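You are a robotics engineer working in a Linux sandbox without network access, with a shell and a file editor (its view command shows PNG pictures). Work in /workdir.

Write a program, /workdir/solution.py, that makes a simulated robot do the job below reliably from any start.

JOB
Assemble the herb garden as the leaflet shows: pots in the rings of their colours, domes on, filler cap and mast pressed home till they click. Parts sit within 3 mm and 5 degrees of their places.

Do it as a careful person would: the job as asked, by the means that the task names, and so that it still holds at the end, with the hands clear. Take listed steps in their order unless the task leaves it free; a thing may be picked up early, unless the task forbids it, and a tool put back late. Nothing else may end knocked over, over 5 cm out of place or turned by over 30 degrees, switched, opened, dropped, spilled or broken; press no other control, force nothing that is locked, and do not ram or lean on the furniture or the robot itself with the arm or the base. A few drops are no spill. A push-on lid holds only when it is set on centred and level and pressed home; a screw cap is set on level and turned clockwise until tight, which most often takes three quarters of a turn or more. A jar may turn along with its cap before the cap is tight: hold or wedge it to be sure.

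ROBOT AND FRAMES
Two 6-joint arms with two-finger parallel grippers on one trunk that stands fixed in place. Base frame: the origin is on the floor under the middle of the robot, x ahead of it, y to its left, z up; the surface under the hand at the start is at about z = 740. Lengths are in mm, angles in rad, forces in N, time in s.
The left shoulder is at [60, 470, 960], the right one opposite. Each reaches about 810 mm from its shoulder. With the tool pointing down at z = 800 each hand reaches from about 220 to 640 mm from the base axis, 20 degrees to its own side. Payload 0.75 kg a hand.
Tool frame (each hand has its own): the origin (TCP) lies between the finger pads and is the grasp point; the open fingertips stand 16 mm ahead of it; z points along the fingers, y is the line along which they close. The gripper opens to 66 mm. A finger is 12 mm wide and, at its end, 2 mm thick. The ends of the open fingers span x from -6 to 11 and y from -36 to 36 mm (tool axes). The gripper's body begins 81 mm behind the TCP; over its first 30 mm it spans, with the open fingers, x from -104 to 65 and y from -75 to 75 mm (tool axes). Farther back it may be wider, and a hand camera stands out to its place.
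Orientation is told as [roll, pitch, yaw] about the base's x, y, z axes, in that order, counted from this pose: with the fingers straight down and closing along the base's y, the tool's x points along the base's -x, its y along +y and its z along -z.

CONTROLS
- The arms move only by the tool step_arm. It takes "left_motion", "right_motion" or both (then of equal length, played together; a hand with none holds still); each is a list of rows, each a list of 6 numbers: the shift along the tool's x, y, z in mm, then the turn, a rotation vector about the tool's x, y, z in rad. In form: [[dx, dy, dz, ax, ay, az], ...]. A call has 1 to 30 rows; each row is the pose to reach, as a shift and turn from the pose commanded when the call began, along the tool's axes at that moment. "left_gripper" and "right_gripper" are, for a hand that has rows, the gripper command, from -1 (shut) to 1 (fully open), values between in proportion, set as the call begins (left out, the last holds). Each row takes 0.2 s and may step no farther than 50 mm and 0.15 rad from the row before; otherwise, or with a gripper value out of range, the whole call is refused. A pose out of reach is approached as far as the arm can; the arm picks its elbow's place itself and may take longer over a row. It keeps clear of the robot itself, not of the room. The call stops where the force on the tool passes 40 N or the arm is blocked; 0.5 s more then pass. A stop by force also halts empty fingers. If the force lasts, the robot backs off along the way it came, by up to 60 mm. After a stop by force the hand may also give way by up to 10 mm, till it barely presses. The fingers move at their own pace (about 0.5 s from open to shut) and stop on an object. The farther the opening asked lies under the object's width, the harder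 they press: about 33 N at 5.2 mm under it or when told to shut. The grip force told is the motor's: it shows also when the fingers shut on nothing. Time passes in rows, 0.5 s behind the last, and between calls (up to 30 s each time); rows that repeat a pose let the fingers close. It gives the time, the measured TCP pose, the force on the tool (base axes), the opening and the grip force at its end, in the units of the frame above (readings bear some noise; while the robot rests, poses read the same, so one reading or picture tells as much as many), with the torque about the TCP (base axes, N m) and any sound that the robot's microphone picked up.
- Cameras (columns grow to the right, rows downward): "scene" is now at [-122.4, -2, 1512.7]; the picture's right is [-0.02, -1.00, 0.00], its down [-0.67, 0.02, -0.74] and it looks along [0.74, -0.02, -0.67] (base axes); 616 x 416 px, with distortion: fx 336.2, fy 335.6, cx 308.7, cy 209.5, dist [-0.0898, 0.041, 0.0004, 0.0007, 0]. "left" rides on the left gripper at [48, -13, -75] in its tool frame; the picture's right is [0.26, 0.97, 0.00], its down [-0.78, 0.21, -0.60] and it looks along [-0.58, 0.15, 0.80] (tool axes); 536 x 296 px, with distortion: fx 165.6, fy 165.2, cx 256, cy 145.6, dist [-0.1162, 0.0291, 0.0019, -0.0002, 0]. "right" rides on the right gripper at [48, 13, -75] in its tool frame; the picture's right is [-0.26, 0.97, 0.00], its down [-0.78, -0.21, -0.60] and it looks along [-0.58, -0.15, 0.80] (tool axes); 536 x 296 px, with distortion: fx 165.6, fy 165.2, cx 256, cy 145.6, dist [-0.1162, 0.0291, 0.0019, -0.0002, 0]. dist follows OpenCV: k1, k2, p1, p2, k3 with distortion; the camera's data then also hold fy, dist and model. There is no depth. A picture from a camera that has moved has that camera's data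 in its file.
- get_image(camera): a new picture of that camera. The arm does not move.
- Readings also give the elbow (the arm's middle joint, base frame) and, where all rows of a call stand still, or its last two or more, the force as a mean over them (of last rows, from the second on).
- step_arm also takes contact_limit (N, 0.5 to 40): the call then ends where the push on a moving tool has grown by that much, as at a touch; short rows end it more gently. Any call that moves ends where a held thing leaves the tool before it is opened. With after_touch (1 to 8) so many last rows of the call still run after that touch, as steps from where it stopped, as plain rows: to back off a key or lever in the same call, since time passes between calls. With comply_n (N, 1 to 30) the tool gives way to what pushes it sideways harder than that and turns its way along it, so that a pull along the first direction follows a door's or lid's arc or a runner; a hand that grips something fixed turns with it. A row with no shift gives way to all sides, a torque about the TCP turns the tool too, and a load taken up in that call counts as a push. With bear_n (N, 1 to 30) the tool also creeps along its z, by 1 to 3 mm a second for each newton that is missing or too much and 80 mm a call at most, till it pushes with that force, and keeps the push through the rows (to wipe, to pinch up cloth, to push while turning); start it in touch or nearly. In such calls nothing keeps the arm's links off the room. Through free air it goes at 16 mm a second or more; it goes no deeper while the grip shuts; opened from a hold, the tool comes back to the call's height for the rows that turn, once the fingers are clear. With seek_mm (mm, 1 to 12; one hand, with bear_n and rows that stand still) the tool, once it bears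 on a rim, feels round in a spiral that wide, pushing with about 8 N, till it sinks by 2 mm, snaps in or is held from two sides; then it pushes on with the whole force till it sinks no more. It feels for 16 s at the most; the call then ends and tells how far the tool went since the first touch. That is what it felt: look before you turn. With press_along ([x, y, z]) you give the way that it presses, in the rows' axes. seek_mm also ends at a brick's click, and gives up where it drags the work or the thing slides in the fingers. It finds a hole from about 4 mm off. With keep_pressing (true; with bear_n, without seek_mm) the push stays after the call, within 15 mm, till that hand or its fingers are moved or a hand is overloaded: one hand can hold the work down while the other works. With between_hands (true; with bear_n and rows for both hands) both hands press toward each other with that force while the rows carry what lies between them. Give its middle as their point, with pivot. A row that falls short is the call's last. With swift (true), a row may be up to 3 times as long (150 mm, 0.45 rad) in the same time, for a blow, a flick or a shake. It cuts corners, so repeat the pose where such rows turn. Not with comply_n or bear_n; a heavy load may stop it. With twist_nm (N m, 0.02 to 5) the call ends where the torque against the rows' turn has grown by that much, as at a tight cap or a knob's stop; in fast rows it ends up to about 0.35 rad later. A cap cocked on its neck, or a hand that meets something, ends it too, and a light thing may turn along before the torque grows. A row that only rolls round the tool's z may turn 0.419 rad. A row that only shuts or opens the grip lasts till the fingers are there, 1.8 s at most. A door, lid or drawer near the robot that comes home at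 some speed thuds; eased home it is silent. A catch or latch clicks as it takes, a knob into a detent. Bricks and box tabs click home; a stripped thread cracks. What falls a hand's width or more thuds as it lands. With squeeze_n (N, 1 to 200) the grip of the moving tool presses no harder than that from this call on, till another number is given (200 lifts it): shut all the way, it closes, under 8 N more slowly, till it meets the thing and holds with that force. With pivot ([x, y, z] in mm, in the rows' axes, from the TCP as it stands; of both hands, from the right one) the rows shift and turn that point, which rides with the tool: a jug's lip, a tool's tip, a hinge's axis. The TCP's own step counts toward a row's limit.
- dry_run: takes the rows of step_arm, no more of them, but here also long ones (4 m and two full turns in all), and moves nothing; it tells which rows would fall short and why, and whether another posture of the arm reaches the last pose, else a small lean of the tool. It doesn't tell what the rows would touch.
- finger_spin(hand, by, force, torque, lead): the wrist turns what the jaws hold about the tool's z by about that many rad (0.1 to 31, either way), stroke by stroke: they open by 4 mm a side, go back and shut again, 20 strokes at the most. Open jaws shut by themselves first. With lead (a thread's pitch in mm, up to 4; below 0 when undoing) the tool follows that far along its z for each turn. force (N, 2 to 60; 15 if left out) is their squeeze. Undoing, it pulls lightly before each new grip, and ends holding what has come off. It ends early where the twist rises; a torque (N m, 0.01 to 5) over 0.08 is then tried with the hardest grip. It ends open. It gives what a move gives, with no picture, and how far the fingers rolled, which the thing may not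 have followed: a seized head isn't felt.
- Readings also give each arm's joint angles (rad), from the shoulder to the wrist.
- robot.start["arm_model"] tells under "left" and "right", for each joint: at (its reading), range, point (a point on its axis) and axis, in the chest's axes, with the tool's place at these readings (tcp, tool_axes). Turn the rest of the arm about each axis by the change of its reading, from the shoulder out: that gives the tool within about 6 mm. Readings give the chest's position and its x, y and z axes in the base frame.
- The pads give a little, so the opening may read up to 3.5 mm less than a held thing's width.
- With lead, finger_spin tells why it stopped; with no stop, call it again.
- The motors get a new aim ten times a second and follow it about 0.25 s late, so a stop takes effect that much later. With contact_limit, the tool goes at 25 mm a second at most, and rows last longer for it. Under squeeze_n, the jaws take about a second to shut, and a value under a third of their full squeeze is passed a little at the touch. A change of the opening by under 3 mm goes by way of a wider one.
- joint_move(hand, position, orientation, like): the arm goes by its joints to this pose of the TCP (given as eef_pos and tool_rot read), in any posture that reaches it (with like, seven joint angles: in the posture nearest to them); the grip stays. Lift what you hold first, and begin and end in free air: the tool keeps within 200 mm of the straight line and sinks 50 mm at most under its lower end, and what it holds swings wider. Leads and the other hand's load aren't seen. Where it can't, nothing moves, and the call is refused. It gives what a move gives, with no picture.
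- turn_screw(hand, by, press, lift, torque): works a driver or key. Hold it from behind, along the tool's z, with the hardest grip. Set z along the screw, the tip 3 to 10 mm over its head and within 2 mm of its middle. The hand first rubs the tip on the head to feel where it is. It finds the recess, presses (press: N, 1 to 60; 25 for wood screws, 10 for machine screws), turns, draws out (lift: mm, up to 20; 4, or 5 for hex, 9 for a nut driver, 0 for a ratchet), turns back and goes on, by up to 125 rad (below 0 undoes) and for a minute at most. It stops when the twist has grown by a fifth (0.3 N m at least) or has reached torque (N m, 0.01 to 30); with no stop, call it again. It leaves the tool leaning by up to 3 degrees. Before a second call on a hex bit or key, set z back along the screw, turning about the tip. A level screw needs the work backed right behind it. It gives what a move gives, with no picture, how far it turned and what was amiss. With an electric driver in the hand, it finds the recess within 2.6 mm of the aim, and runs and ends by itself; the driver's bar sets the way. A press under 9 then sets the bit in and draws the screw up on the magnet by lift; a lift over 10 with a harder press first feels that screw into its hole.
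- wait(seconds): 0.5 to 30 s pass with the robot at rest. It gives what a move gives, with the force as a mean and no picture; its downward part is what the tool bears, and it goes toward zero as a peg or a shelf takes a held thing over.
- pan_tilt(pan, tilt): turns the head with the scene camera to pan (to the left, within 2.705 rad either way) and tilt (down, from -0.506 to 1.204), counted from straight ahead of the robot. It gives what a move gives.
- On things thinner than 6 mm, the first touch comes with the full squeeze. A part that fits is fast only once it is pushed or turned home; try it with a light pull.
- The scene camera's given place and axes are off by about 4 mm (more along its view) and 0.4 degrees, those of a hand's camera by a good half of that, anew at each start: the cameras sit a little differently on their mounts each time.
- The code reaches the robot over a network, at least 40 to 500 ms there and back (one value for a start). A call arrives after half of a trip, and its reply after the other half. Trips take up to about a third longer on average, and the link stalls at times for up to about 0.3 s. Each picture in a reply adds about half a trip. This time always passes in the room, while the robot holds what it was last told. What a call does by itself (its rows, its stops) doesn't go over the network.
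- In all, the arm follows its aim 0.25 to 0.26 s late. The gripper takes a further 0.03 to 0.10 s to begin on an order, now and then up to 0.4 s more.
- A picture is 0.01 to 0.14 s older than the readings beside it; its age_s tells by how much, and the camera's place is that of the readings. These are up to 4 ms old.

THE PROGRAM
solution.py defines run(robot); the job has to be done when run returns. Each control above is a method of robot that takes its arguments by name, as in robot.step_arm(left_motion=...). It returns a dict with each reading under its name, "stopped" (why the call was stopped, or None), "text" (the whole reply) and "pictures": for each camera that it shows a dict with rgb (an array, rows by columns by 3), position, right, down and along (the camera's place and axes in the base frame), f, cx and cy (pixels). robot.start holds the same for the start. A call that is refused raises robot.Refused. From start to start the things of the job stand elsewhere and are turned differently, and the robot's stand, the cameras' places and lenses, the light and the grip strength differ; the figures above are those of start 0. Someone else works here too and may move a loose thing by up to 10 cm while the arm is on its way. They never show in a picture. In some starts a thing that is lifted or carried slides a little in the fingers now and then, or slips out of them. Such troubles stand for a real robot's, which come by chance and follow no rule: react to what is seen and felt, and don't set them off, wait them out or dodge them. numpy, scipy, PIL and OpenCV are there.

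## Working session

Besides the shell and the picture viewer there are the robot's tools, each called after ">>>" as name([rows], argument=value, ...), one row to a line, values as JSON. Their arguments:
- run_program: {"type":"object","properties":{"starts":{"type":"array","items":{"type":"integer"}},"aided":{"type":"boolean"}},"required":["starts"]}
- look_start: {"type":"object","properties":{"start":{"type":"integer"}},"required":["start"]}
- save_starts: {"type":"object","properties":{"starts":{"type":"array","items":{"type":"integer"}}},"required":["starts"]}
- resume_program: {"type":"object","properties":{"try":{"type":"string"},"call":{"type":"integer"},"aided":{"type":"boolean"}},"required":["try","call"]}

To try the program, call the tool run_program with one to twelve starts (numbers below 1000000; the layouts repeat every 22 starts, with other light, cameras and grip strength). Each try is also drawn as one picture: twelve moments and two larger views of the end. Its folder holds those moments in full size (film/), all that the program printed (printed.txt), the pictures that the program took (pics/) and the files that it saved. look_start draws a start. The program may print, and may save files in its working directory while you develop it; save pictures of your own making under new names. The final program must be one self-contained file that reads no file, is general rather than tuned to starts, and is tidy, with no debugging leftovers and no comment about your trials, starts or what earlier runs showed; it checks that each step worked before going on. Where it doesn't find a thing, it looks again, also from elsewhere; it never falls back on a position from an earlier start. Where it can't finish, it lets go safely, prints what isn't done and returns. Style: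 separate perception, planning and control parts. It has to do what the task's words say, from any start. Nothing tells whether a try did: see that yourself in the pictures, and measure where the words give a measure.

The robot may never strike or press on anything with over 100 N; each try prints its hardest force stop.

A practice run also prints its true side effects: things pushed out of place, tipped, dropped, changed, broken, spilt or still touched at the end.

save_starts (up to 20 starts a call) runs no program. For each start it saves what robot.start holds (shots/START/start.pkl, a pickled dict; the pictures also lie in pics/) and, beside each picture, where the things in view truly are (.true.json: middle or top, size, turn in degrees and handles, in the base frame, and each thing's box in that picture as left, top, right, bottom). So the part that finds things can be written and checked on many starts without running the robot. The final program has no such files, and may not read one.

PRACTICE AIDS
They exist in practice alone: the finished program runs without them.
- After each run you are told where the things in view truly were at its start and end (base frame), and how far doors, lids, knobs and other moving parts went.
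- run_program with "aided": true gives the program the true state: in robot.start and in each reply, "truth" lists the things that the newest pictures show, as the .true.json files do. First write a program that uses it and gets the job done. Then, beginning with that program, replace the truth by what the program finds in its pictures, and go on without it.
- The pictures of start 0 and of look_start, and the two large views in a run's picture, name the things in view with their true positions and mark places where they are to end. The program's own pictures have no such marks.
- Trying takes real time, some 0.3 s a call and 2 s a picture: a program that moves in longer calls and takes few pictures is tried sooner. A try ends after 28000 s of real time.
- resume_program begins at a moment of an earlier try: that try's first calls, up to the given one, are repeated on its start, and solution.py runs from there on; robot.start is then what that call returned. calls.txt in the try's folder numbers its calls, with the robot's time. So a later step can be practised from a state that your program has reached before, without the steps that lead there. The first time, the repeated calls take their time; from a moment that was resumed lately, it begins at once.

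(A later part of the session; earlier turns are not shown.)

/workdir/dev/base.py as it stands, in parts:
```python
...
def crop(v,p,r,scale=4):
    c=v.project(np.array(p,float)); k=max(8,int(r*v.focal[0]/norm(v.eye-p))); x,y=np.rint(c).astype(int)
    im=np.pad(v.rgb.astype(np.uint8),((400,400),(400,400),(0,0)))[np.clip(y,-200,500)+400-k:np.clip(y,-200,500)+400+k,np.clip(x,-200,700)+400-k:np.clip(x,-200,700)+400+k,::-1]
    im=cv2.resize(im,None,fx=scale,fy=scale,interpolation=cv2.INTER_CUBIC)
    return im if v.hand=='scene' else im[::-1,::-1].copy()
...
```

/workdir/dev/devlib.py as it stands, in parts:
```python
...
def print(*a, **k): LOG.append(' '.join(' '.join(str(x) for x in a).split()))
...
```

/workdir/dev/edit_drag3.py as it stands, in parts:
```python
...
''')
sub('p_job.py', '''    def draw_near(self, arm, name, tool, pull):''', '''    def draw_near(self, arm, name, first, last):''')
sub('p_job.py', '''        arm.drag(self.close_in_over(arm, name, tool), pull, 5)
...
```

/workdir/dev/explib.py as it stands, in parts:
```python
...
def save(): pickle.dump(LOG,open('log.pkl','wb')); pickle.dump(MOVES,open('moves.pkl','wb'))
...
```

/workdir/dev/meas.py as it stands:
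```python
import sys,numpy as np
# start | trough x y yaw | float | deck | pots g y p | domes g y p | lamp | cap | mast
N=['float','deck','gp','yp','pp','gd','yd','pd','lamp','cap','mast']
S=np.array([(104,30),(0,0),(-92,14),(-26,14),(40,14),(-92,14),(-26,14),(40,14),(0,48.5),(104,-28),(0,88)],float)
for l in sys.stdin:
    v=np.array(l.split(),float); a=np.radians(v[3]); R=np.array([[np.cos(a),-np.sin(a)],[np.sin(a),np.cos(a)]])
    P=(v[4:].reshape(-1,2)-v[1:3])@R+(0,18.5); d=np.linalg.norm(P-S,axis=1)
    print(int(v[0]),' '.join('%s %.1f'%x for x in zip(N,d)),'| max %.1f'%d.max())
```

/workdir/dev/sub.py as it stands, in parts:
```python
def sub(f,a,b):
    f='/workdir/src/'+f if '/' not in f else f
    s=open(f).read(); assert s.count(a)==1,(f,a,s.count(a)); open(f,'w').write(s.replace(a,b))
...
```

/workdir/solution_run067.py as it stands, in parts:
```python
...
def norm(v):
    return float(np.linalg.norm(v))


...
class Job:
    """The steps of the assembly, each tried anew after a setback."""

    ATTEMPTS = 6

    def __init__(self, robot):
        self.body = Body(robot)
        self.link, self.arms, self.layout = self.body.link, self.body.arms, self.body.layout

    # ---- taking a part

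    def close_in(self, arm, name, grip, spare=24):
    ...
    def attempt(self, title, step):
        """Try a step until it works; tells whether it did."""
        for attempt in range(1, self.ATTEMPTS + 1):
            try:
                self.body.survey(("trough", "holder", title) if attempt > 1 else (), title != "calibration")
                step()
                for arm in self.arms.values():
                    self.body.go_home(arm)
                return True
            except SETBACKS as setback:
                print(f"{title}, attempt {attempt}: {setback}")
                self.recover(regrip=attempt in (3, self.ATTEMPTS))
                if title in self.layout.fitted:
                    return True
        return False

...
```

>>> run_program(starts=[580,581,582,583,584,585,586,587,588,589,590,591])

```text
start 580: the program ran to its end; ended at 748 s after 501 calls; force stops 0; side effects: none; picture: runs/067_start580/film.png
truly, at the start (base frame, mm): herb trough middle [558.0, -15.0, 776.0], turned -90.0 degrees; float gauge middle [339.0, -120.0, 781.0], turned -52.0 degrees; pot deck middle [447.0, 306.0, 755.0], turned -110.0 degrees; basil pot middle [377.0, -350.0, 777.0], turned -108.0 degrees; seedling dome middle [487.0, -435.0, 761.0], turned -83.0 degrees; thyme pot middle [543.0, -229.0, 777.0], turned -118.0 degrees; seedling dome middle [647.0, -339.0, 761.0], turned -103.0 degrees; sage pot middle [332.0, -198.0, 777.0], turned -93.0 degrees; seedling dome middle [635.0, -424.0, 761.0], turned -70.0 degrees; grow lamp middle [681.0, 274.0, 755.0], turned -60.0 degrees; filler cap middle [427.0, -250.0, 748.0], turned -66.0 degrees; lamp mast middle [642.0, -244.0, 863.0], turned -92.0 degrees; mast holder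 middle [642.0, -244.0, 760.0], turned -92.0 degrees
truly, at the end (base frame, mm): herb trough middle [382.0, -14.0, 776.0], turned -102.0 degrees; float gauge middle [372.0, -119.0, 791.0], turned -81.0 degrees; pot deck middle [365.0, -10.0, 817.0], turned -102.0 degrees; basil pot middle [398.0, 76.0, 799.0], turned -134.0 degrees; seedling dome middle [397.0, 76.0, 834.0], turned 24.0 degrees; thyme pot middle [384.0, 12.0, 799.0], turned -69.0 degrees; seedling dome middle [384.0, 12.0, 834.0], turned -56.0 degrees; sage pot middle [370.0, -52.0, 799.0], turned -108.0 degrees; seedling dome middle [370.0, -53.0, 834.0], turned -23.0 degrees; grow lamp middle [411.0, -20.0, 976.0], turned -102.0 degrees; filler cap middle [316.0, -106.0, 817.0], turned -48.0 degrees; lamp mast middle [450.0, -29.0, 877.0], turned -12.0 degrees
deck, attempt 1: the fingers did not close on the deck
The herb garden is assembled.

start 581: the program ran to its end; ended at 657 s after 408 calls; force stops 0; side effects: none; picture: runs/067_start581/film.png
truly, at the start (base frame, mm): herb trough middle [579.0, -30.0, 776.0], turned -101.0 degrees; float gauge middle [467.0, -257.0, 781.0], turned -93.0 degrees; pot deck middle [425.0, 319.0, 755.0], turned -71.0 degrees; basil pot middle [457.0, -423.0, 777.0], turned -68.0 degrees; seedling dome middle [552.0, -457.0, 761.0], turned -123.0 degrees; thyme pot middle [579.0, -234.0, 777.0], turned -82.0 degrees; seedling dome middle [668.0, -351.0, 761.0], turned -62.0 degrees; sage pot middle [390.0, -330.0, 777.0], turned -60.0 degrees; seedling dome middle [654.0, -423.0, 761.0], turned -86.0 degrees; grow lamp middle [645.0, 270.0, 755.0], turned -91.0 degrees; filler cap middle [500.0, -346.0, 748.0], turned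 -86.0 degrees; lamp mast middle [666.0, -263.0, 863.0], turned -83.0 degrees; mast holder middle [666.0, -263.0, 760.0], turned -83.0 degrees
truly, at the end (base frame, mm): herb trough middle [382.0, -28.0, 776.0], turned -113.0 degrees; float gauge middle [350.0, -128.0, 791.0], turned -100.0 degrees; pot deck middle [365.0, -21.0, 817.0], turned -113.0 degrees; basil pot middle [414.0, 57.0, 799.0], turned -74.0 degrees; seedling dome middle [413.0, 58.0, 834.0], turned -101.0 degrees; thyme pot middle [388.0, -3.0, 799.0], turned -59.0 degrees; seedling dome middle [388.0, -2.0, 834.0], turned -55.0 degrees; sage pot middle [362.0, -64.0, 799.0], turned -34.0 degrees; seedling dome middle [361.0, -64.0, 834.0], turned -34.0 degrees; grow lamp middle [409.0, -39.0, 976.0], turned -114.0 degrees; filler cap middle [298.0, -106.0, 817.0], turned -51.0 degrees; lamp mast middle [445.0, -56.0, 877.0], turned -24.0 degrees
The herb garden is assembled.

start 582: the program ran to its end; ended at 726 s after 433 calls; force stops 0; side effects: none; picture: runs/067_start582/film.png
truly, at the start (base frame, mm): herb trough middle [590.0, -9.0, 776.0], turned -100.0 degrees; float gauge middle [354.0, -183.0, 781.0], turned -127.0 degrees; pot deck middle [477.0, 318.0, 755.0], turned -89.0 degrees; basil pot middle [406.0, -414.0, 777.0], turned -70.0 degrees; seedling dome middle [547.0, -451.0, 761.0], turned -116.0 degrees; thyme pot middle [552.0, -273.0, 777.0], turned -72.0 degrees; seedling dome middle [635.0, -325.0, 761.0], turned -98.0 degrees; sage pot middle [461.0, -327.0, 777.0], turned -96.0 degrees; seedling dome middle [730.0, -373.0, 761.0], turned -95.0 degrees; grow lamp middle [645.0, 340.0, 755.0], turned -88.0 degrees; filler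 cap middle [527.0, -360.0, 748.0], turned -91.0 degrees; lamp mast middle [663.0, -224.0, 863.0], turned -110.0 degrees; mast holder middle [663.0, -224.0, 760.0], turned -110.0 degrees
truly, at the end (base frame, mm): herb trough middle [379.0, -12.0, 776.0], turned -108.0 degrees; float gauge middle [358.0, -114.0, 791.0], turned -140.0 degrees; pot deck middle [362.0, -6.0, 817.0], turned -108.0 degrees; basil pot middle [404.0, 78.0, 799.0], turned -89.0 degrees; seedling dome middle [403.0, 77.0, 834.0], turned -88.0 degrees; thyme pot middle [383.0, 15.0, 799.0], turned -29.0 degrees; seedling dome middle [362.0, -48.0, 834.0], turned -56.0 degrees; sage pot middle [363.0, -48.0, 799.0], turned -54.0 degrees; seedling dome middle [383.0, 14.0, 834.0], turned -68.0 degrees; grow lamp middle [408.0, -22.0, 976.0], turned -108.0 degrees; filler cap middle [304.0, -97.0, 817.0], turned -49.0 degrees; lamp mast middle [445.0, -33.0, 877.0], turned -18.0 degrees
The herb garden is assembled.

start 583: the program ran to its end; ended at 803 s after 459 calls; force stops 0; side effects: none; picture: runs/067_start583/film.png
truly, at the start (base frame, mm): herb trough middle [586.0, -11.0, 776.0], turned -76.0 degrees; float gauge middle [382.0, -119.0, 781.0], turned -85.0 degrees; pot deck middle [429.0, 320.0, 755.0], turned -101.0 degrees; basil pot middle [373.0, -304.0, 777.0], turned -114.0 degrees; seedling dome middle [445.0, -407.0, 761.0], turned -79.0 degrees; thyme pot middle [552.0, -246.0, 777.0], turned -93.0 degrees; seedling dome middle [724.0, -363.0, 761.0], turned -69.0 degrees; sage pot middle [461.0, -334.0, 777.0], turned -89.0 degrees; seedling dome middle [649.0, -469.0, 761.0], turned -64.0 degrees; grow lamp middle [646.0, 287.0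, 755.0], turned -84.0 degrees; filler cap middle [570.0, -392.0, 748.0], turned -110.0 degrees; lamp mast middle [651.0, -236.0, 863.0], turned -101.0 degrees; mast holder middle [651.0, -236.0, 760.0], turned -101.0 degrees
truly, at the end (base frame, mm): herb trough middle [376.0, 3.0, 776.0], turned -90.0 degrees; float gauge middle [388.0, -101.0, 791.0], turned -86.0 degrees; pot deck middle [358.0, 4.0, 817.0], turned -90.0 degrees; basil pot middle [372.0, 96.0, 799.0], turned -11.0 degrees; seedling dome middle [372.0, -36.0, 834.0], turned -34.0 degrees; thyme pot middle [372.0, 30.0, 799.0], turned -59.0 degrees; seedling dome middle [372.0, 96.0, 834.0], turned -23.0 degrees; sage pot middle [373.0, -36.0, 799.0], turned -42.0 degrees; seedling dome middle [371.0, 29.0, 834.0], turned -4.0 degrees; grow lamp middle [406.0, 3.0, 976.0], turned -90.0 degrees; filler cap middle [330.0, -100.0, 817.0], turned -60.0 degrees; lamp mast middle [445.0, 3.0, 877.0], turned 0.0 degrees
lamp, attempt 1: stopped in row 8 (left hand): the held thing left the tool; the commanded pose is now the measured one
While backing off: the lamp has slipped out of the hand
The herb garden is assembled.

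start 584: the program ran to its end; ended at 662 s after 477 calls; force stops 0; side effects: none; picture: runs/067_start584/film.png
truly, at the start (base frame, mm): herb trough middle [533.0, -23.0, 776.0], turned -113.0 degrees; float gauge middle [428.0, -241.0, 781.0], turned -97.0 degrees; pot deck middle [440.0, 310.0, 755.0], turned -88.0 degrees; basil pot middle [445.0, -442.0, 777.0], turned -125.0 degrees; seedling dome middle [548.0, -478.0, 761.0], turned -78.0 degrees; thyme pot middle [531.0, -237.0, 777.0], turned -100.0 degrees; seedling dome middle [619.0, -353.0, 761.0], turned -91.0 degrees; sage pot middle [358.0, -244.0, 777.0], turned -75.0 degrees; seedling dome middle [619.0, -448.0, 761.0], turned -95.0 degrees; grow lamp middle [637.0, 299.0, 755.0], turned -82.0 degrees; filler cap middle [448.0, -321.0, 748.0], turned -117.0 degrees; lamp mast middle [626.0, -264.0, 863.0], turned -80.0 degrees; mast holder middle [626.0, -264.0, 760.0], turned -80.0 degrees
truly, at the end (base frame, mm): herb trough middle [378.0, -27.0, 776.0], turned -113.0 degrees; float gauge middle [348.0, -127.0, 791.0], turned -72.0 degrees; pot deck middle [362.0, -20.0, 817.0], turned -113.0 degrees; basil pot middle [410.0, 59.0, 799.0], turned -15.0 degrees; seedling dome middle [358.0, -62.0, 834.0], turned -25.0 degrees; thyme pot middle [384.0, -1.0, 799.0], turned -64.0 degrees; seedling dome middle [409.0, 59.0, 834.0], turned -84.0 degrees; sage pot middle [359.0, -61.0, 799.0], turned -72.0 degrees; seedling dome middle [384.0, -1.0, 834.0], turned -43.0 degrees; grow lamp middle [405.0, -39.0, 976.0], turned -112.0 degrees; filler cap middle [295.0, -105.0, 817.0], turned -91.0 degrees; lamp mast middle [442.0, -54.0, 877.0], turned -22.0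 degrees; mast holder middle [624.0, -264.0, 760.0], turned -80.0 degrees
The herb garden is assembled.

start 585: the program ran to its end; ended at 774 s after 459 calls; force stops 0; side effects: none; picture: runs/067_start585/film.png
truly, at the start (base frame, mm): herb trough middle [507.0, -27.0, 776.0], turned -120.0 degrees; float gauge middle [454.0, -234.0, 781.0], turned -95.0 degrees; pot deck middle [443.0, 314.0, 755.0], turned -83.0 degrees; basil pot middle [346.0, -282.0, 777.0], turned -124.0 degrees; seedling dome middle [448.0, -476.0, 761.0], turned -103.0 degrees; thyme pot middle [528.0, -243.0, 777.0], turned -100.0 degrees; seedling dome middle [714.0, -361.0, 761.0], turned -110.0 degrees; sage pot middle [442.0, -306.0, 777.0], turned -59.0 degrees; seedling dome middle [551.0, -428.0, 761.0], turned -122.0 degrees; grow lamp middle [628.0, 347.0, 755.0], turned -72.0 degrees; filler cap middle [457.0, -390.0, 748.0], turned -83.0 degrees; lamp mast middle [628.0, -261.0, 863.0], turned -95.0 degrees; mast holder middle [628.0, -261.0, 760.0], turned -95.0 degrees
truly, at the end (base frame, mm): herb trough middle [379.0, -29.0, 776.0], turned -114.0 degrees; float gauge middle [347.0, -129.0, 791.0], turned -74.0 degrees; pot deck middle [362.0, -22.0, 817.0], turned -114.0 degrees; basil pot middle [413.0, 56.0, 799.0], turned -45.0 degrees; seedling dome middle [384.0, -5.0, 834.0], turned -36.0 degrees; thyme pot middle [386.0, -4.0, 799.0], turned -64.0 degrees; seedling dome middle [359.0, -64.0, 834.0], turned -115.0 degrees; sage pot middle [359.0, -64.0, 799.0], turned -34.0 degrees; seedling dome middle [412.0, 56.0, 834.0], turned -100.0 degrees; grow lamp middle [406.0, -42.0, 976.0], turned -114.0 degrees; filler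 cap middle [294.0, -105.0, 817.0], turned -48.0 degrees; lamp mast middle [442.0, -57.0, 877.0], turned -24.0 degrees; mast holder middle [627.0, -263.0, 760.0], turned -95.0 degrees
The herb garden is assembled.

start 586: the program ran to its end; ended at 641 s after 444 calls; force stops 0; side effects: none; picture: runs/067_start586/film.png
truly, at the start (base frame, mm): herb trough middle [542.0, -12.0, 776.0], turned -101.0 degrees; float gauge middle [425.0, -214.0, 781.0], turned -66.0 degrees; pot deck middle [539.0, 337.0, 755.0], turned -93.0 degrees; basil pot middle [386.0, -418.0, 777.0], turned -68.0 degrees; seedling dome middle [491.0, -440.0, 761.0], turned -91.0 degrees; thyme pot middle [541.0, -230.0, 777.0], turned -78.0 degrees; seedling dome middle [645.0, -335.0, 761.0], turned -81.0 degrees; sage pot middle [343.0, -225.0, 777.0], turned -71.0 degrees; seedling dome middle [636.0, -404.0, 761.0], turned -92.0 degrees; grow lamp middle [737.0, 289.0, 755.0], turned -58.0 degrees; filler cap middle [464.0, -292.0, 748.0], turned -83.0 degrees; lamp mast middle [628.0, -253.0, 863.0], turned -85.0 degrees; mast holder middle [628.0, -253.0, 760.0], turned -85.0 degrees
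truly, at the end (base frame, mm): herb trough middle [383.0, -21.0, 776.0], turned -114.0 degrees; float gauge middle [351.0, -121.0, 791.0], turned -47.0 degrees; pot deck middle [367.0, -13.0, 817.0], turned -114.0 degrees; basil pot middle [417.0, 66.0, 799.0], turned 41.0 degrees; seedling dome middle [390.0, 4.0, 834.0], turned -40.0 degrees; thyme pot middle [390.0, 4.0, 799.0], turned -57.0 degrees; seedling dome middle [364.0, -55.0, 834.0], turned -79.0 degrees; sage pot middle [364.0, -56.0, 799.0], turned -64.0 degrees; seedling dome middle [417.0, 65.0, 834.0], turned -71.0 degrees; grow lamp middle [410.0, -33.0, 976.0], turned -114.0 degrees; filler cap middle [300.0, -97.0, 817.0], turned -61.0 degrees; lamp mast middle [447.0, -49.0, 877.0], turned -24.0 degrees; mast holder middle [626.0, -253.0, 760.0], turned -85.0 degrees
deck, attempt 1: the deck is not where it was
The herb garden is assembled.

start 587: the program ran to its end; ended at 718 s after 438 calls; force stops 0; side effects: none; picture: runs/067_start587/film.png
truly, at the start (base frame, mm): herb trough middle [540.0, -7.0, 776.0], turned -84.0 degrees; float gauge middle [443.0, -237.0, 781.0], turned -130.0 degrees; pot deck middle [516.0, 340.0, 755.0], turned -84.0 degrees; basil pot middle [357.0, -402.0, 777.0], turned -99.0 degrees; seedling dome middle [493.0, -436.0, 761.0], turned -114.0 degrees; thyme pot middle [522.0, -215.0, 777.0], turned -79.0 degrees; seedling dome middle [636.0, -348.0, 761.0], turned -54.0 degrees; sage pot middle [356.0, -209.0, 777.0], turned -109.0 degrees; seedling dome middle [660.0, -463.0, 761.0], turned -93.0 degrees; grow lamp middle [758.0, 276.0, 755.0], turned -111.0 degrees; filler cap middle [542.0, -306.0, 748.0], turned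 -87.0 degrees; lamp mast middle [628.0, -238.0, 863.0], turned -74.0 degrees
truly, at the end (base frame, mm): herb trough middle [377.0, -4.0, 776.0], turned -90.0 degrees; float gauge middle [389.0, -108.0, 791.0], turned -131.0 degrees; pot deck middle [358.0, -5.0, 817.0], turned -89.0 degrees; basil pot middle [371.0, 88.0, 799.0], turned 20.0 degrees; seedling dome middle [370.0, 88.0, 834.0], turned -10.0 degrees; thyme pot middle [371.0, 21.0, 799.0], turned -50.0 degrees; seedling dome middle [372.0, -45.0, 834.0], turned -9.0 degrees; sage pot middle [371.0, -45.0, 799.0], turned -98.0 degrees; seedling dome middle [371.0, 21.0, 834.0], turned -34.0 degrees; grow lamp middle [407.0, -4.0, 976.0], turned -90.0 degrees; filler cap middle [331.0, -109.0, 817.0], turned -27.0 degrees; lamp mast middle [446.0, -4.0, 877.0], turned 0.0 degrees
The herb garden is assembled.

start 588: the program ran to its end; ended at 914 s after 529 calls; force stops 0; side effects: none; picture: runs/067_start588/film.png
truly, at the start (base frame, mm): herb trough middle [500.0, -11.0, 776.0], turned -101.0 degrees; float gauge middle [353.0, -207.0, 781.0], turned -107.0 degrees; pot deck middle [479.0, 327.0, 755.0], turned -98.0 degrees; basil pot middle [376.0, -367.0, 777.0], turned -96.0 degrees; seedling dome middle [547.0, -474.0, 761.0], turned -71.0 degrees; thyme pot middle [551.0, -256.0, 777.0], turned -88.0 degrees; seedling dome middle [635.0, -345.0, 761.0], turned -83.0 degrees; sage pot middle [476.0, -343.0, 777.0], turned -85.0 degrees; seedling dome middle [710.0, -443.0, 761.0], turned -106.0 degrees; grow lamp middle [652.0, 304.0, 755.0], turned -81.0 degrees; filler cap middle [561.0, -377.0, 748.0], turned -99.0 degrees; lamp mast middle [635.0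, -251.0, 863.0], turned -81.0 degrees; mast holder middle [635.0, -251.0, 760.0], turned -81.0 degrees
truly, at the end (base frame, mm): herb trough middle [380.0, -29.0, 776.0], turned -114.0 degrees; float gauge middle [348.0, -129.0, 791.0], turned -100.0 degrees; pot deck middle [364.0, -21.0, 817.0], turned -114.0 degrees; basil pot middle [415.0, 57.0, 799.0], turned -140.0 degrees; seedling dome middle [387.0, -4.0, 834.0], turned -21.0 degrees; thyme pot middle [387.0, -4.0, 799.0], turned -66.0 degrees; seedling dome middle [361.0, -64.0, 834.0], turned -48.0 degrees; sage pot middle [361.0, -63.0, 799.0], turned -50.0 degrees; seedling dome middle [414.0, 56.0, 834.0], turned -55.0 degrees; grow lamp middle [407.0, -41.0, 976.0], turned -114.0 degrees; filler cap middle [296.0, -105.0, 817.0], turned -63.0 degrees; lamp mast middle [443.0, -57.0, 877.0], turned -24.0 degrees
The herb garden is assembled.

start 589: the program ran to its end; ended at 790 s after 581 calls; force stops 0; side effects: none; picture: runs/067_start589/film.png
truly, at the start (base frame, mm): herb trough middle [506.0, 4.0, 776.0], turned -90.0 degrees; float gauge middle [362.0, -212.0, 781.0], turned -89.0 degrees; pot deck middle [467.0, 296.0, 755.0], turned -93.0 degrees; basil pot middle [380.0, -336.0, 777.0], turned -99.0 degrees; seedling dome middle [474.0, -432.0, 761.0], turned -85.0 degrees; thyme pot middle [540.0, -218.0, 777.0], turned -86.0 degrees; seedling dome middle [642.0, -322.0, 761.0], turned -100.0 degrees; sage pot middle [482.0, -321.0, 777.0], turned -103.0 degrees; seedling dome middle [558.0, -443.0, 761.0], turned -101.0 degrees; grow lamp middle [671.0, 281.0, 755.0], turned -100.0 degrees; filler cap middle [432.0, -247.0, 748.0], turned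 -120.0 degrees; lamp mast middle [625.0, -200.0, 863.0], turned -97.0 degrees; mast holder middle [625.0, -200.0, 760.0], turned -97.0 degrees
truly, at the end (base frame, mm): herb trough middle [373.0, -7.0, 776.0], turned -101.0 degrees; float gauge middle [363.0, -111.0, 791.0], turned -70.0 degrees; pot deck middle [356.0, -2.0, 817.0], turned -101.0 degrees; basil pot middle [388.0, 86.0, 799.0], turned 7.0 degrees; seedling dome middle [362.0, -44.0, 834.0], turned -34.0 degrees; thyme pot middle [375.0, 21.0, 799.0], turned -51.0 degrees; seedling dome middle [375.0, 21.0, 834.0], turned -51.0 degrees; sage pot middle [362.0, -44.0, 799.0], turned -66.0 degrees; seedling dome middle [387.0, 86.0, 834.0], turned -23.0 degrees; grow lamp middle [402.0, -13.0, 976.0], turned -101.0 degrees; filler cap middle [308.0, -99.0, 817.0], turned -82.0 degrees; lamp mast middle [441.0, -20.0, 877.0], turned -11.0 degrees
The herb garden is assembled.

start 590: the program ran to its end; ended at 807 s after 476 calls; force stops 0; side effects: none; picture: runs/067_start590/film.png
truly, at the start (base frame, mm): herb trough middle [544.0, -37.0, 776.0], turned -86.0 degrees; float gauge middle [513.0, -242.0, 781.0], turned -88.0 degrees; pot deck middle [484.0, 295.0, 755.0], turned -107.0 degrees; basil pot middle [369.0, -289.0, 777.0], turned -84.0 degrees; seedling dome middle [446.0, -460.0, 761.0], turned -56.0 degrees; thyme pot middle [600.0, -227.0, 777.0], turned -94.0 degrees; seedling dome middle [644.0, -350.0, 761.0], turned -77.0 degrees; sage pot middle [451.0, -325.0, 777.0], turned -84.0 degrees; seedling dome middle [526.0, -428.0, 761.0], turned -90.0 degrees; grow lamp middle [686.0, 322.0, 755.0], turned -98.0 degrees; filler cap middle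 [524.0, -297.0, 748.0], turned -87.0 degrees; lamp mast middle [693.0, -228.0, 863.0], turned -89.0 degrees
truly, at the end (base frame, mm): herb trough middle [385.0, -2.0, 776.0], turned -90.0 degrees; float gauge middle [396.0, -106.0, 791.0], turned -87.0 degrees; pot deck middle [367.0, -2.0, 817.0], turned -90.0 degrees; basil pot middle [381.0, 89.0, 799.0], turned 8.0 degrees; seedling dome middle [380.0, 89.0, 834.0], turned -42.0 degrees; thyme pot middle [381.0, 23.0, 799.0], turned -79.0 degrees; seedling dome middle [381.0, -43.0, 834.0], turned -32.0 degrees; sage pot middle [381.0, -42.0, 799.0], turned -45.0 degrees; seedling dome middle [380.0, 23.0, 834.0], turned -30.0 degrees; grow lamp middle [415.0, -3.0, 976.0], turned -90.0 degrees; filler cap middle [339.0, -106.0, 817.0], turned -43.0 degrees; lamp mast middle [454.0, -3.0, 877.0], turned 0.0 degrees
lamp, attempt 1: stopped in row 6 (left hand): the held thing left the tool; the commanded pose is now the measured one
While backing off: the lamp has slipped out of the hand
The herb garden is assembled.

start 591: the program ran to its end; ended at 1062 s after 594 calls; force stops 0; side effects: none; picture: runs/067_start591/film.png
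truly, at the start (base frame, mm): herb trough middle [549.0, -37.0, 776.0], turned -103.0 degrees; float gauge middle [466.0, -257.0, 781.0], turned -104.0 degrees; pot deck middle [394.0, 291.0, 755.0], turned -87.0 degrees; basil pot middle [463.0, -412.0, 777.0], turned -89.0 degrees; seedling dome middle [539.0, -440.0, 761.0], turned -93.0 degrees; thyme pot middle [556.0, -241.0, 777.0], turned -88.0 degrees; seedling dome middle [675.0, -331.0, 761.0], turned -87.0 degrees; sage pot middle [382.0, -276.0, 777.0], turned -105.0 degrees; seedling dome middle [611.0, -453.0, 761.0], turned -66.0 degrees; grow lamp middle [556.0, 321.0, 755.0], turned -94.0 degrees; filler cap middle [560.0, -312.0, 748.0], turned -84.0 degrees; lamp mast middle [652.0, -254.0, 863.0], turned -90.0 degrees; mast holder middle [652.0, -254.0, 760.0], turned -90.0 degrees
truly, at the end (base frame, mm): herb trough middle [376.0, -27.0, 776.0], turned -114.0 degrees; float gauge middle [343.0, -126.0, 791.0], turned -82.0 degrees; pot deck middle [360.0, -19.0, 817.0], turned -114.0 degrees; basil pot middle [410.0, 59.0, 799.0], turned -91.0 degrees; seedling dome middle [410.0, 59.0, 834.0], turned -22.0 degrees; thyme pot middle [384.0, -1.0, 799.0], turned -54.0 degrees; seedling dome middle [383.0, -1.0, 834.0], turned -83.0 degrees; sage pot middle [357.0, -62.0, 799.0], turned -82.0 degrees; seedling dome middle [356.0, -61.0, 834.0], turned -15.0 degrees; grow lamp middle [403.0, -39.0, 976.0], turned -114.0 degrees; filler cap middle [292.0, -103.0, 817.0], turned -94.0 degrees; lamp mast middle [439.0, -55.0, 877.0], turned -24.0 degrees
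green pot, attempt 1: stopped in row 20 (right hand): the held thing left the tool; the commanded pose is now the measured one
While backing off: the green pot has slipped out of the hand
green pot, attempt 2: the green pot is not where it was
green pot, attempt 3: the green pot is not where it was
green pot, attempt 4: the fingers did not close on the green pot
yellow pot, attempt 1: the yellow pot is not where it was
The herb garden is assembled.
```

```bash
cd /workdir/dev; cat > meas2.py <<'EOF'
import sys,numpy as np
N=['float','deck','gp','yp','pp','gd','yd','pd','lamp','cap','mast']
S=np.array([(104,30),(0,0),(-92,14),(-26,14),(40,14),(-92,14),(-26,14),(40,14),(0,48.5),(104,-28),(0,88)],float)
for l in sys.stdin:
    v=np.array(l.split(),float)
    def dd(a):
        R=np.array([[np.cos(a),-np.sin(a)],[np.sin(a),np.cos(a)]]); return np.linalg.norm((v[4:].reshape(-1,2)-v[1:3])@R+(0,18.5)-S,axis=1)
    d=dd(np.radians(v[3]))
    print(int(v[0]),' '.join('%s %.1f'%x for x in zip(N,d)),'| max %.1f'%np.nanmax(d))
EOF
python meas.py <<'EOF'
580 382 -14 -102 372 -119 365 -10 398 76 384 12 370 -52 397 76 384 12 370 -53 411 -20 316 -106 450 -29
581 382 -28 -113 350 -128 365 -21 414 57 388 -3 362 -64 413 58 388 -2 361 -64 409 -39 298 -106 445 -56
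582 379 -12 -108 358 -114 362 -6 404 78 383 15 363 -48 403 77 383 14 362 -48 408 -22 304 -97 445 -33
583 376 3 -90 388 -101 358 4 372 96 372 30 373 -36 372 96 371 29 372 -36 406 3 330 -100 445 3
584 378 -27 -113 348 -127 362 -20 410 59 384 -1 359 -61 409 59 384 -1 358 -62 405 -39 295 -105 442 -54
585 379 -29 -114 347 -129 362 -22 413 56 386 -4 359 -64 412 56 384 -5 359 -64 406 -42 294 -105 442 -57
586 383 -21 -114 351 -121 367 -13 417 66 390 4 364 -56 417 65 390 4 364 -55 410 -33 300 -97 447 -49
587 377 -4 -90 389 -108 358 -5 371 88 371 21 371 -45 370 88 371 21 372 -45 407 -4 331 -109 446 -4
588 380 -29 -114 348 -129 364 -21 415 57 387 -4 361 -63 414 56 387 -4 361 -64 407 -41 296 -105 443 -57
589 373 -7 -101 363 -111 356 -2 388 86 375 21 362 -44 387 86 375 21 362 -44 402 -13 308 -99 441 -20
590 385 -2 -90 396 -106 367 -2 381 89 381 23 381 -42 380 89 380 23 381 -43 415 -3 339 -106 454 -3
591 376 -27 -114 343 -126 360 -19 410 59 384 -1 357 -62 410 59 383 -1 356 -61 403 -39 292 -103 439 -55
EOF
rm meas2.py; cd ..; python - <<'EOF'
from PIL import Image
W=Image.new('RGB',(1600,810))
for k,s in enumerate(range(580,592)):
    import glob
    f=sorted(glob.glob(f'runs/067_start{s}/film/11_*.png'))[0]
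    im=Image.open(f); w,h=im.size
    W.paste(im.crop((w*0.22,h*0.2,w*0.78,h*0.76)).resize((400,270),Image.LANCZOS),(400*(k%4),270*(k//4)))
W.save('/tmp/end067.png')
EOF
```

```text
580 float 1.0 deck 1.1 gp 1.6 yp 1.1 pp 0.7 gd 1.0 yd 1.1 pd 1.1 lamp 0.4 cap 1.1 mast 0.6 | max 1.6
581 float 2.0 deck 0.2 gp 1.5 yp 0.7 pp 1.0 gd 0.9 yd 0.3 pd 1.5 lamp 0.9 cap 0.7 mast 1.3 | max 2.0
582 float 0.5 deck 0.7 gp 1.4 yp 0.9 pp 0.9 gd 0.2 yd 0.3 pd 0.7 lamp 0.9 cap 1.4 mast 0.5 | max 1.4
583 float 0.5 deck 1.1 gp 1.1 yp 1.1 pp 1.8 gd 1.1 yd 0.5 pd 1.1 lamp 0.0 cap 1.1 mast 0.5 | max 1.8
584 float 0.2 deck 1.1 gp 0.5 yp 0.3 pp 1.3 gd 0.9 yd 0.3 pd 0.2 lamp 0.7 cap 0.6 mast 0.2 | max 1.3
585 float 0.4 deck 0.5 gp 1.1 yp 0.8 pp 0.5 gd 0.9 yd 2.2 pd 0.5 lamp 0.9 cap 0.2 mast 0.6 | max 2.2
586 float 0.4 deck 1.0 gp 1.3 yp 0.8 pp 1.4 gd 0.7 yd 0.8 pd 1.6 lamp 0.5 cap 1.8 mast 0.6 | max 1.8
587 float 0.5 deck 1.1 gp 1.5 yp 1.8 pp 1.8 gd 2.5 yd 1.8 pd 1.1 lamp 0.0 cap 1.1 mast 0.5 | max 2.5
588 float 0.4 deck 1.0 gp 1.7 yp 0.8 pp 1.6 gd 1.1 yd 0.8 pd 1.4 lamp 0.5 cap 0.8 mast 0.6 | max 1.7
589 float 1.5 deck 1.9 gp 2.6 yp 2.2 pp 1.8 gd 2.0 yd 2.2 pd 1.8 lamp 0.5 cap 1.3 mast 0.3 | max 2.6
590 float 0.5 deck 0.5 gp 1.1 yp 1.1 pp 0.5 gd 1.1 yd 1.1 pd 1.1 lamp 1.0 cap 0.5 mast 1.1 | max 1.1
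591 float 1.4 deck 1.0 gp 0.7 yp 1.6 pp 1.4 gd 0.7 yd 0.7 pd 0.8 lamp 0.5 cap 0.8 mast 0.6 | max 1.6
```

View /tmp/end067.png

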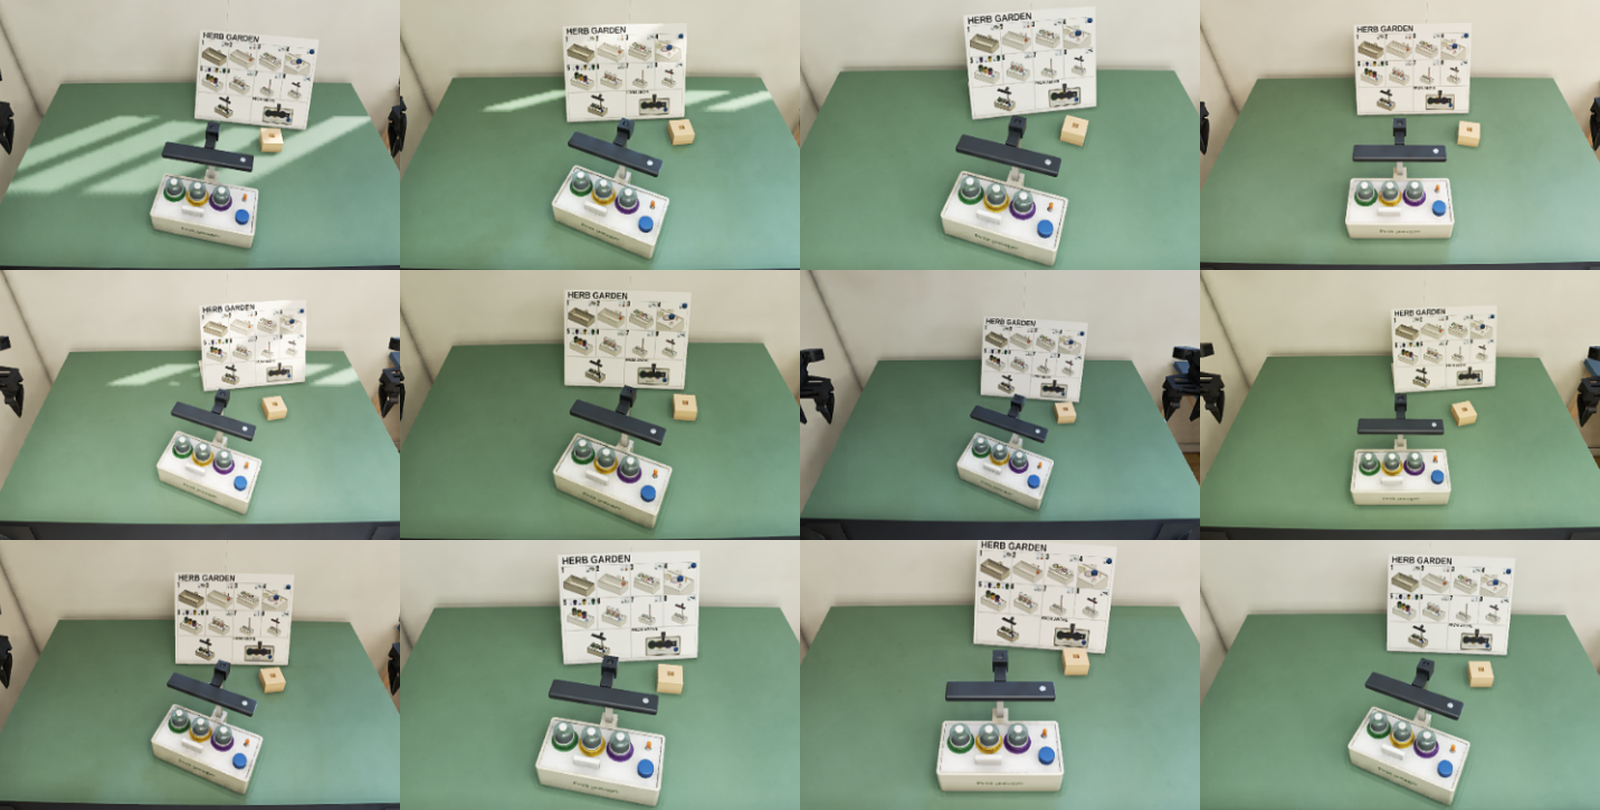

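View /workdir/runs/067_start591/film.png

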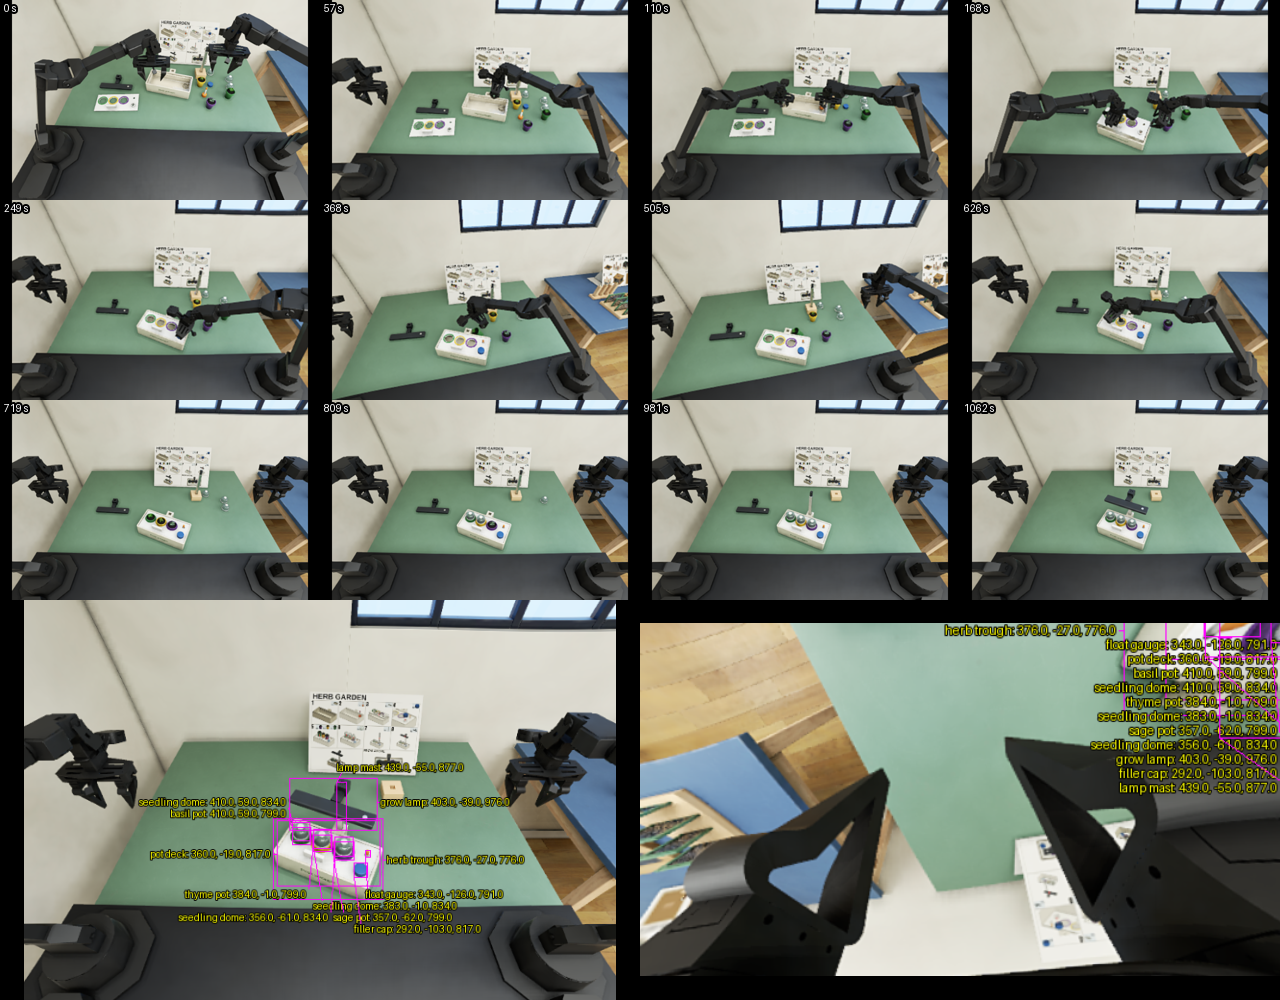

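```bash
cd /workdir/dev; python - <<'EOF'
from sub import sub
sub('p_job.py','ATTEMPTS = 6','ATTEMPTS = 9')
sub('p_job.py','attempt in (3, self.ATTEMPTS)','attempt in (3, 6, self.ATTEMPTS)')
EOF
./build.sh; cd ..; diff solution.py solution_run067.py; cp solution.py solution_run068.py
```

```text
2456 solution.py
2160c2160
<     ATTEMPTS = 9
---
>     ATTEMPTS = 6
2432c2432
<                 self.recover(regrip=attempt in (3, 6, self.ATTEMPTS))
---
>                 self.recover(regrip=attempt in (3, self.ATTEMPTS))
```

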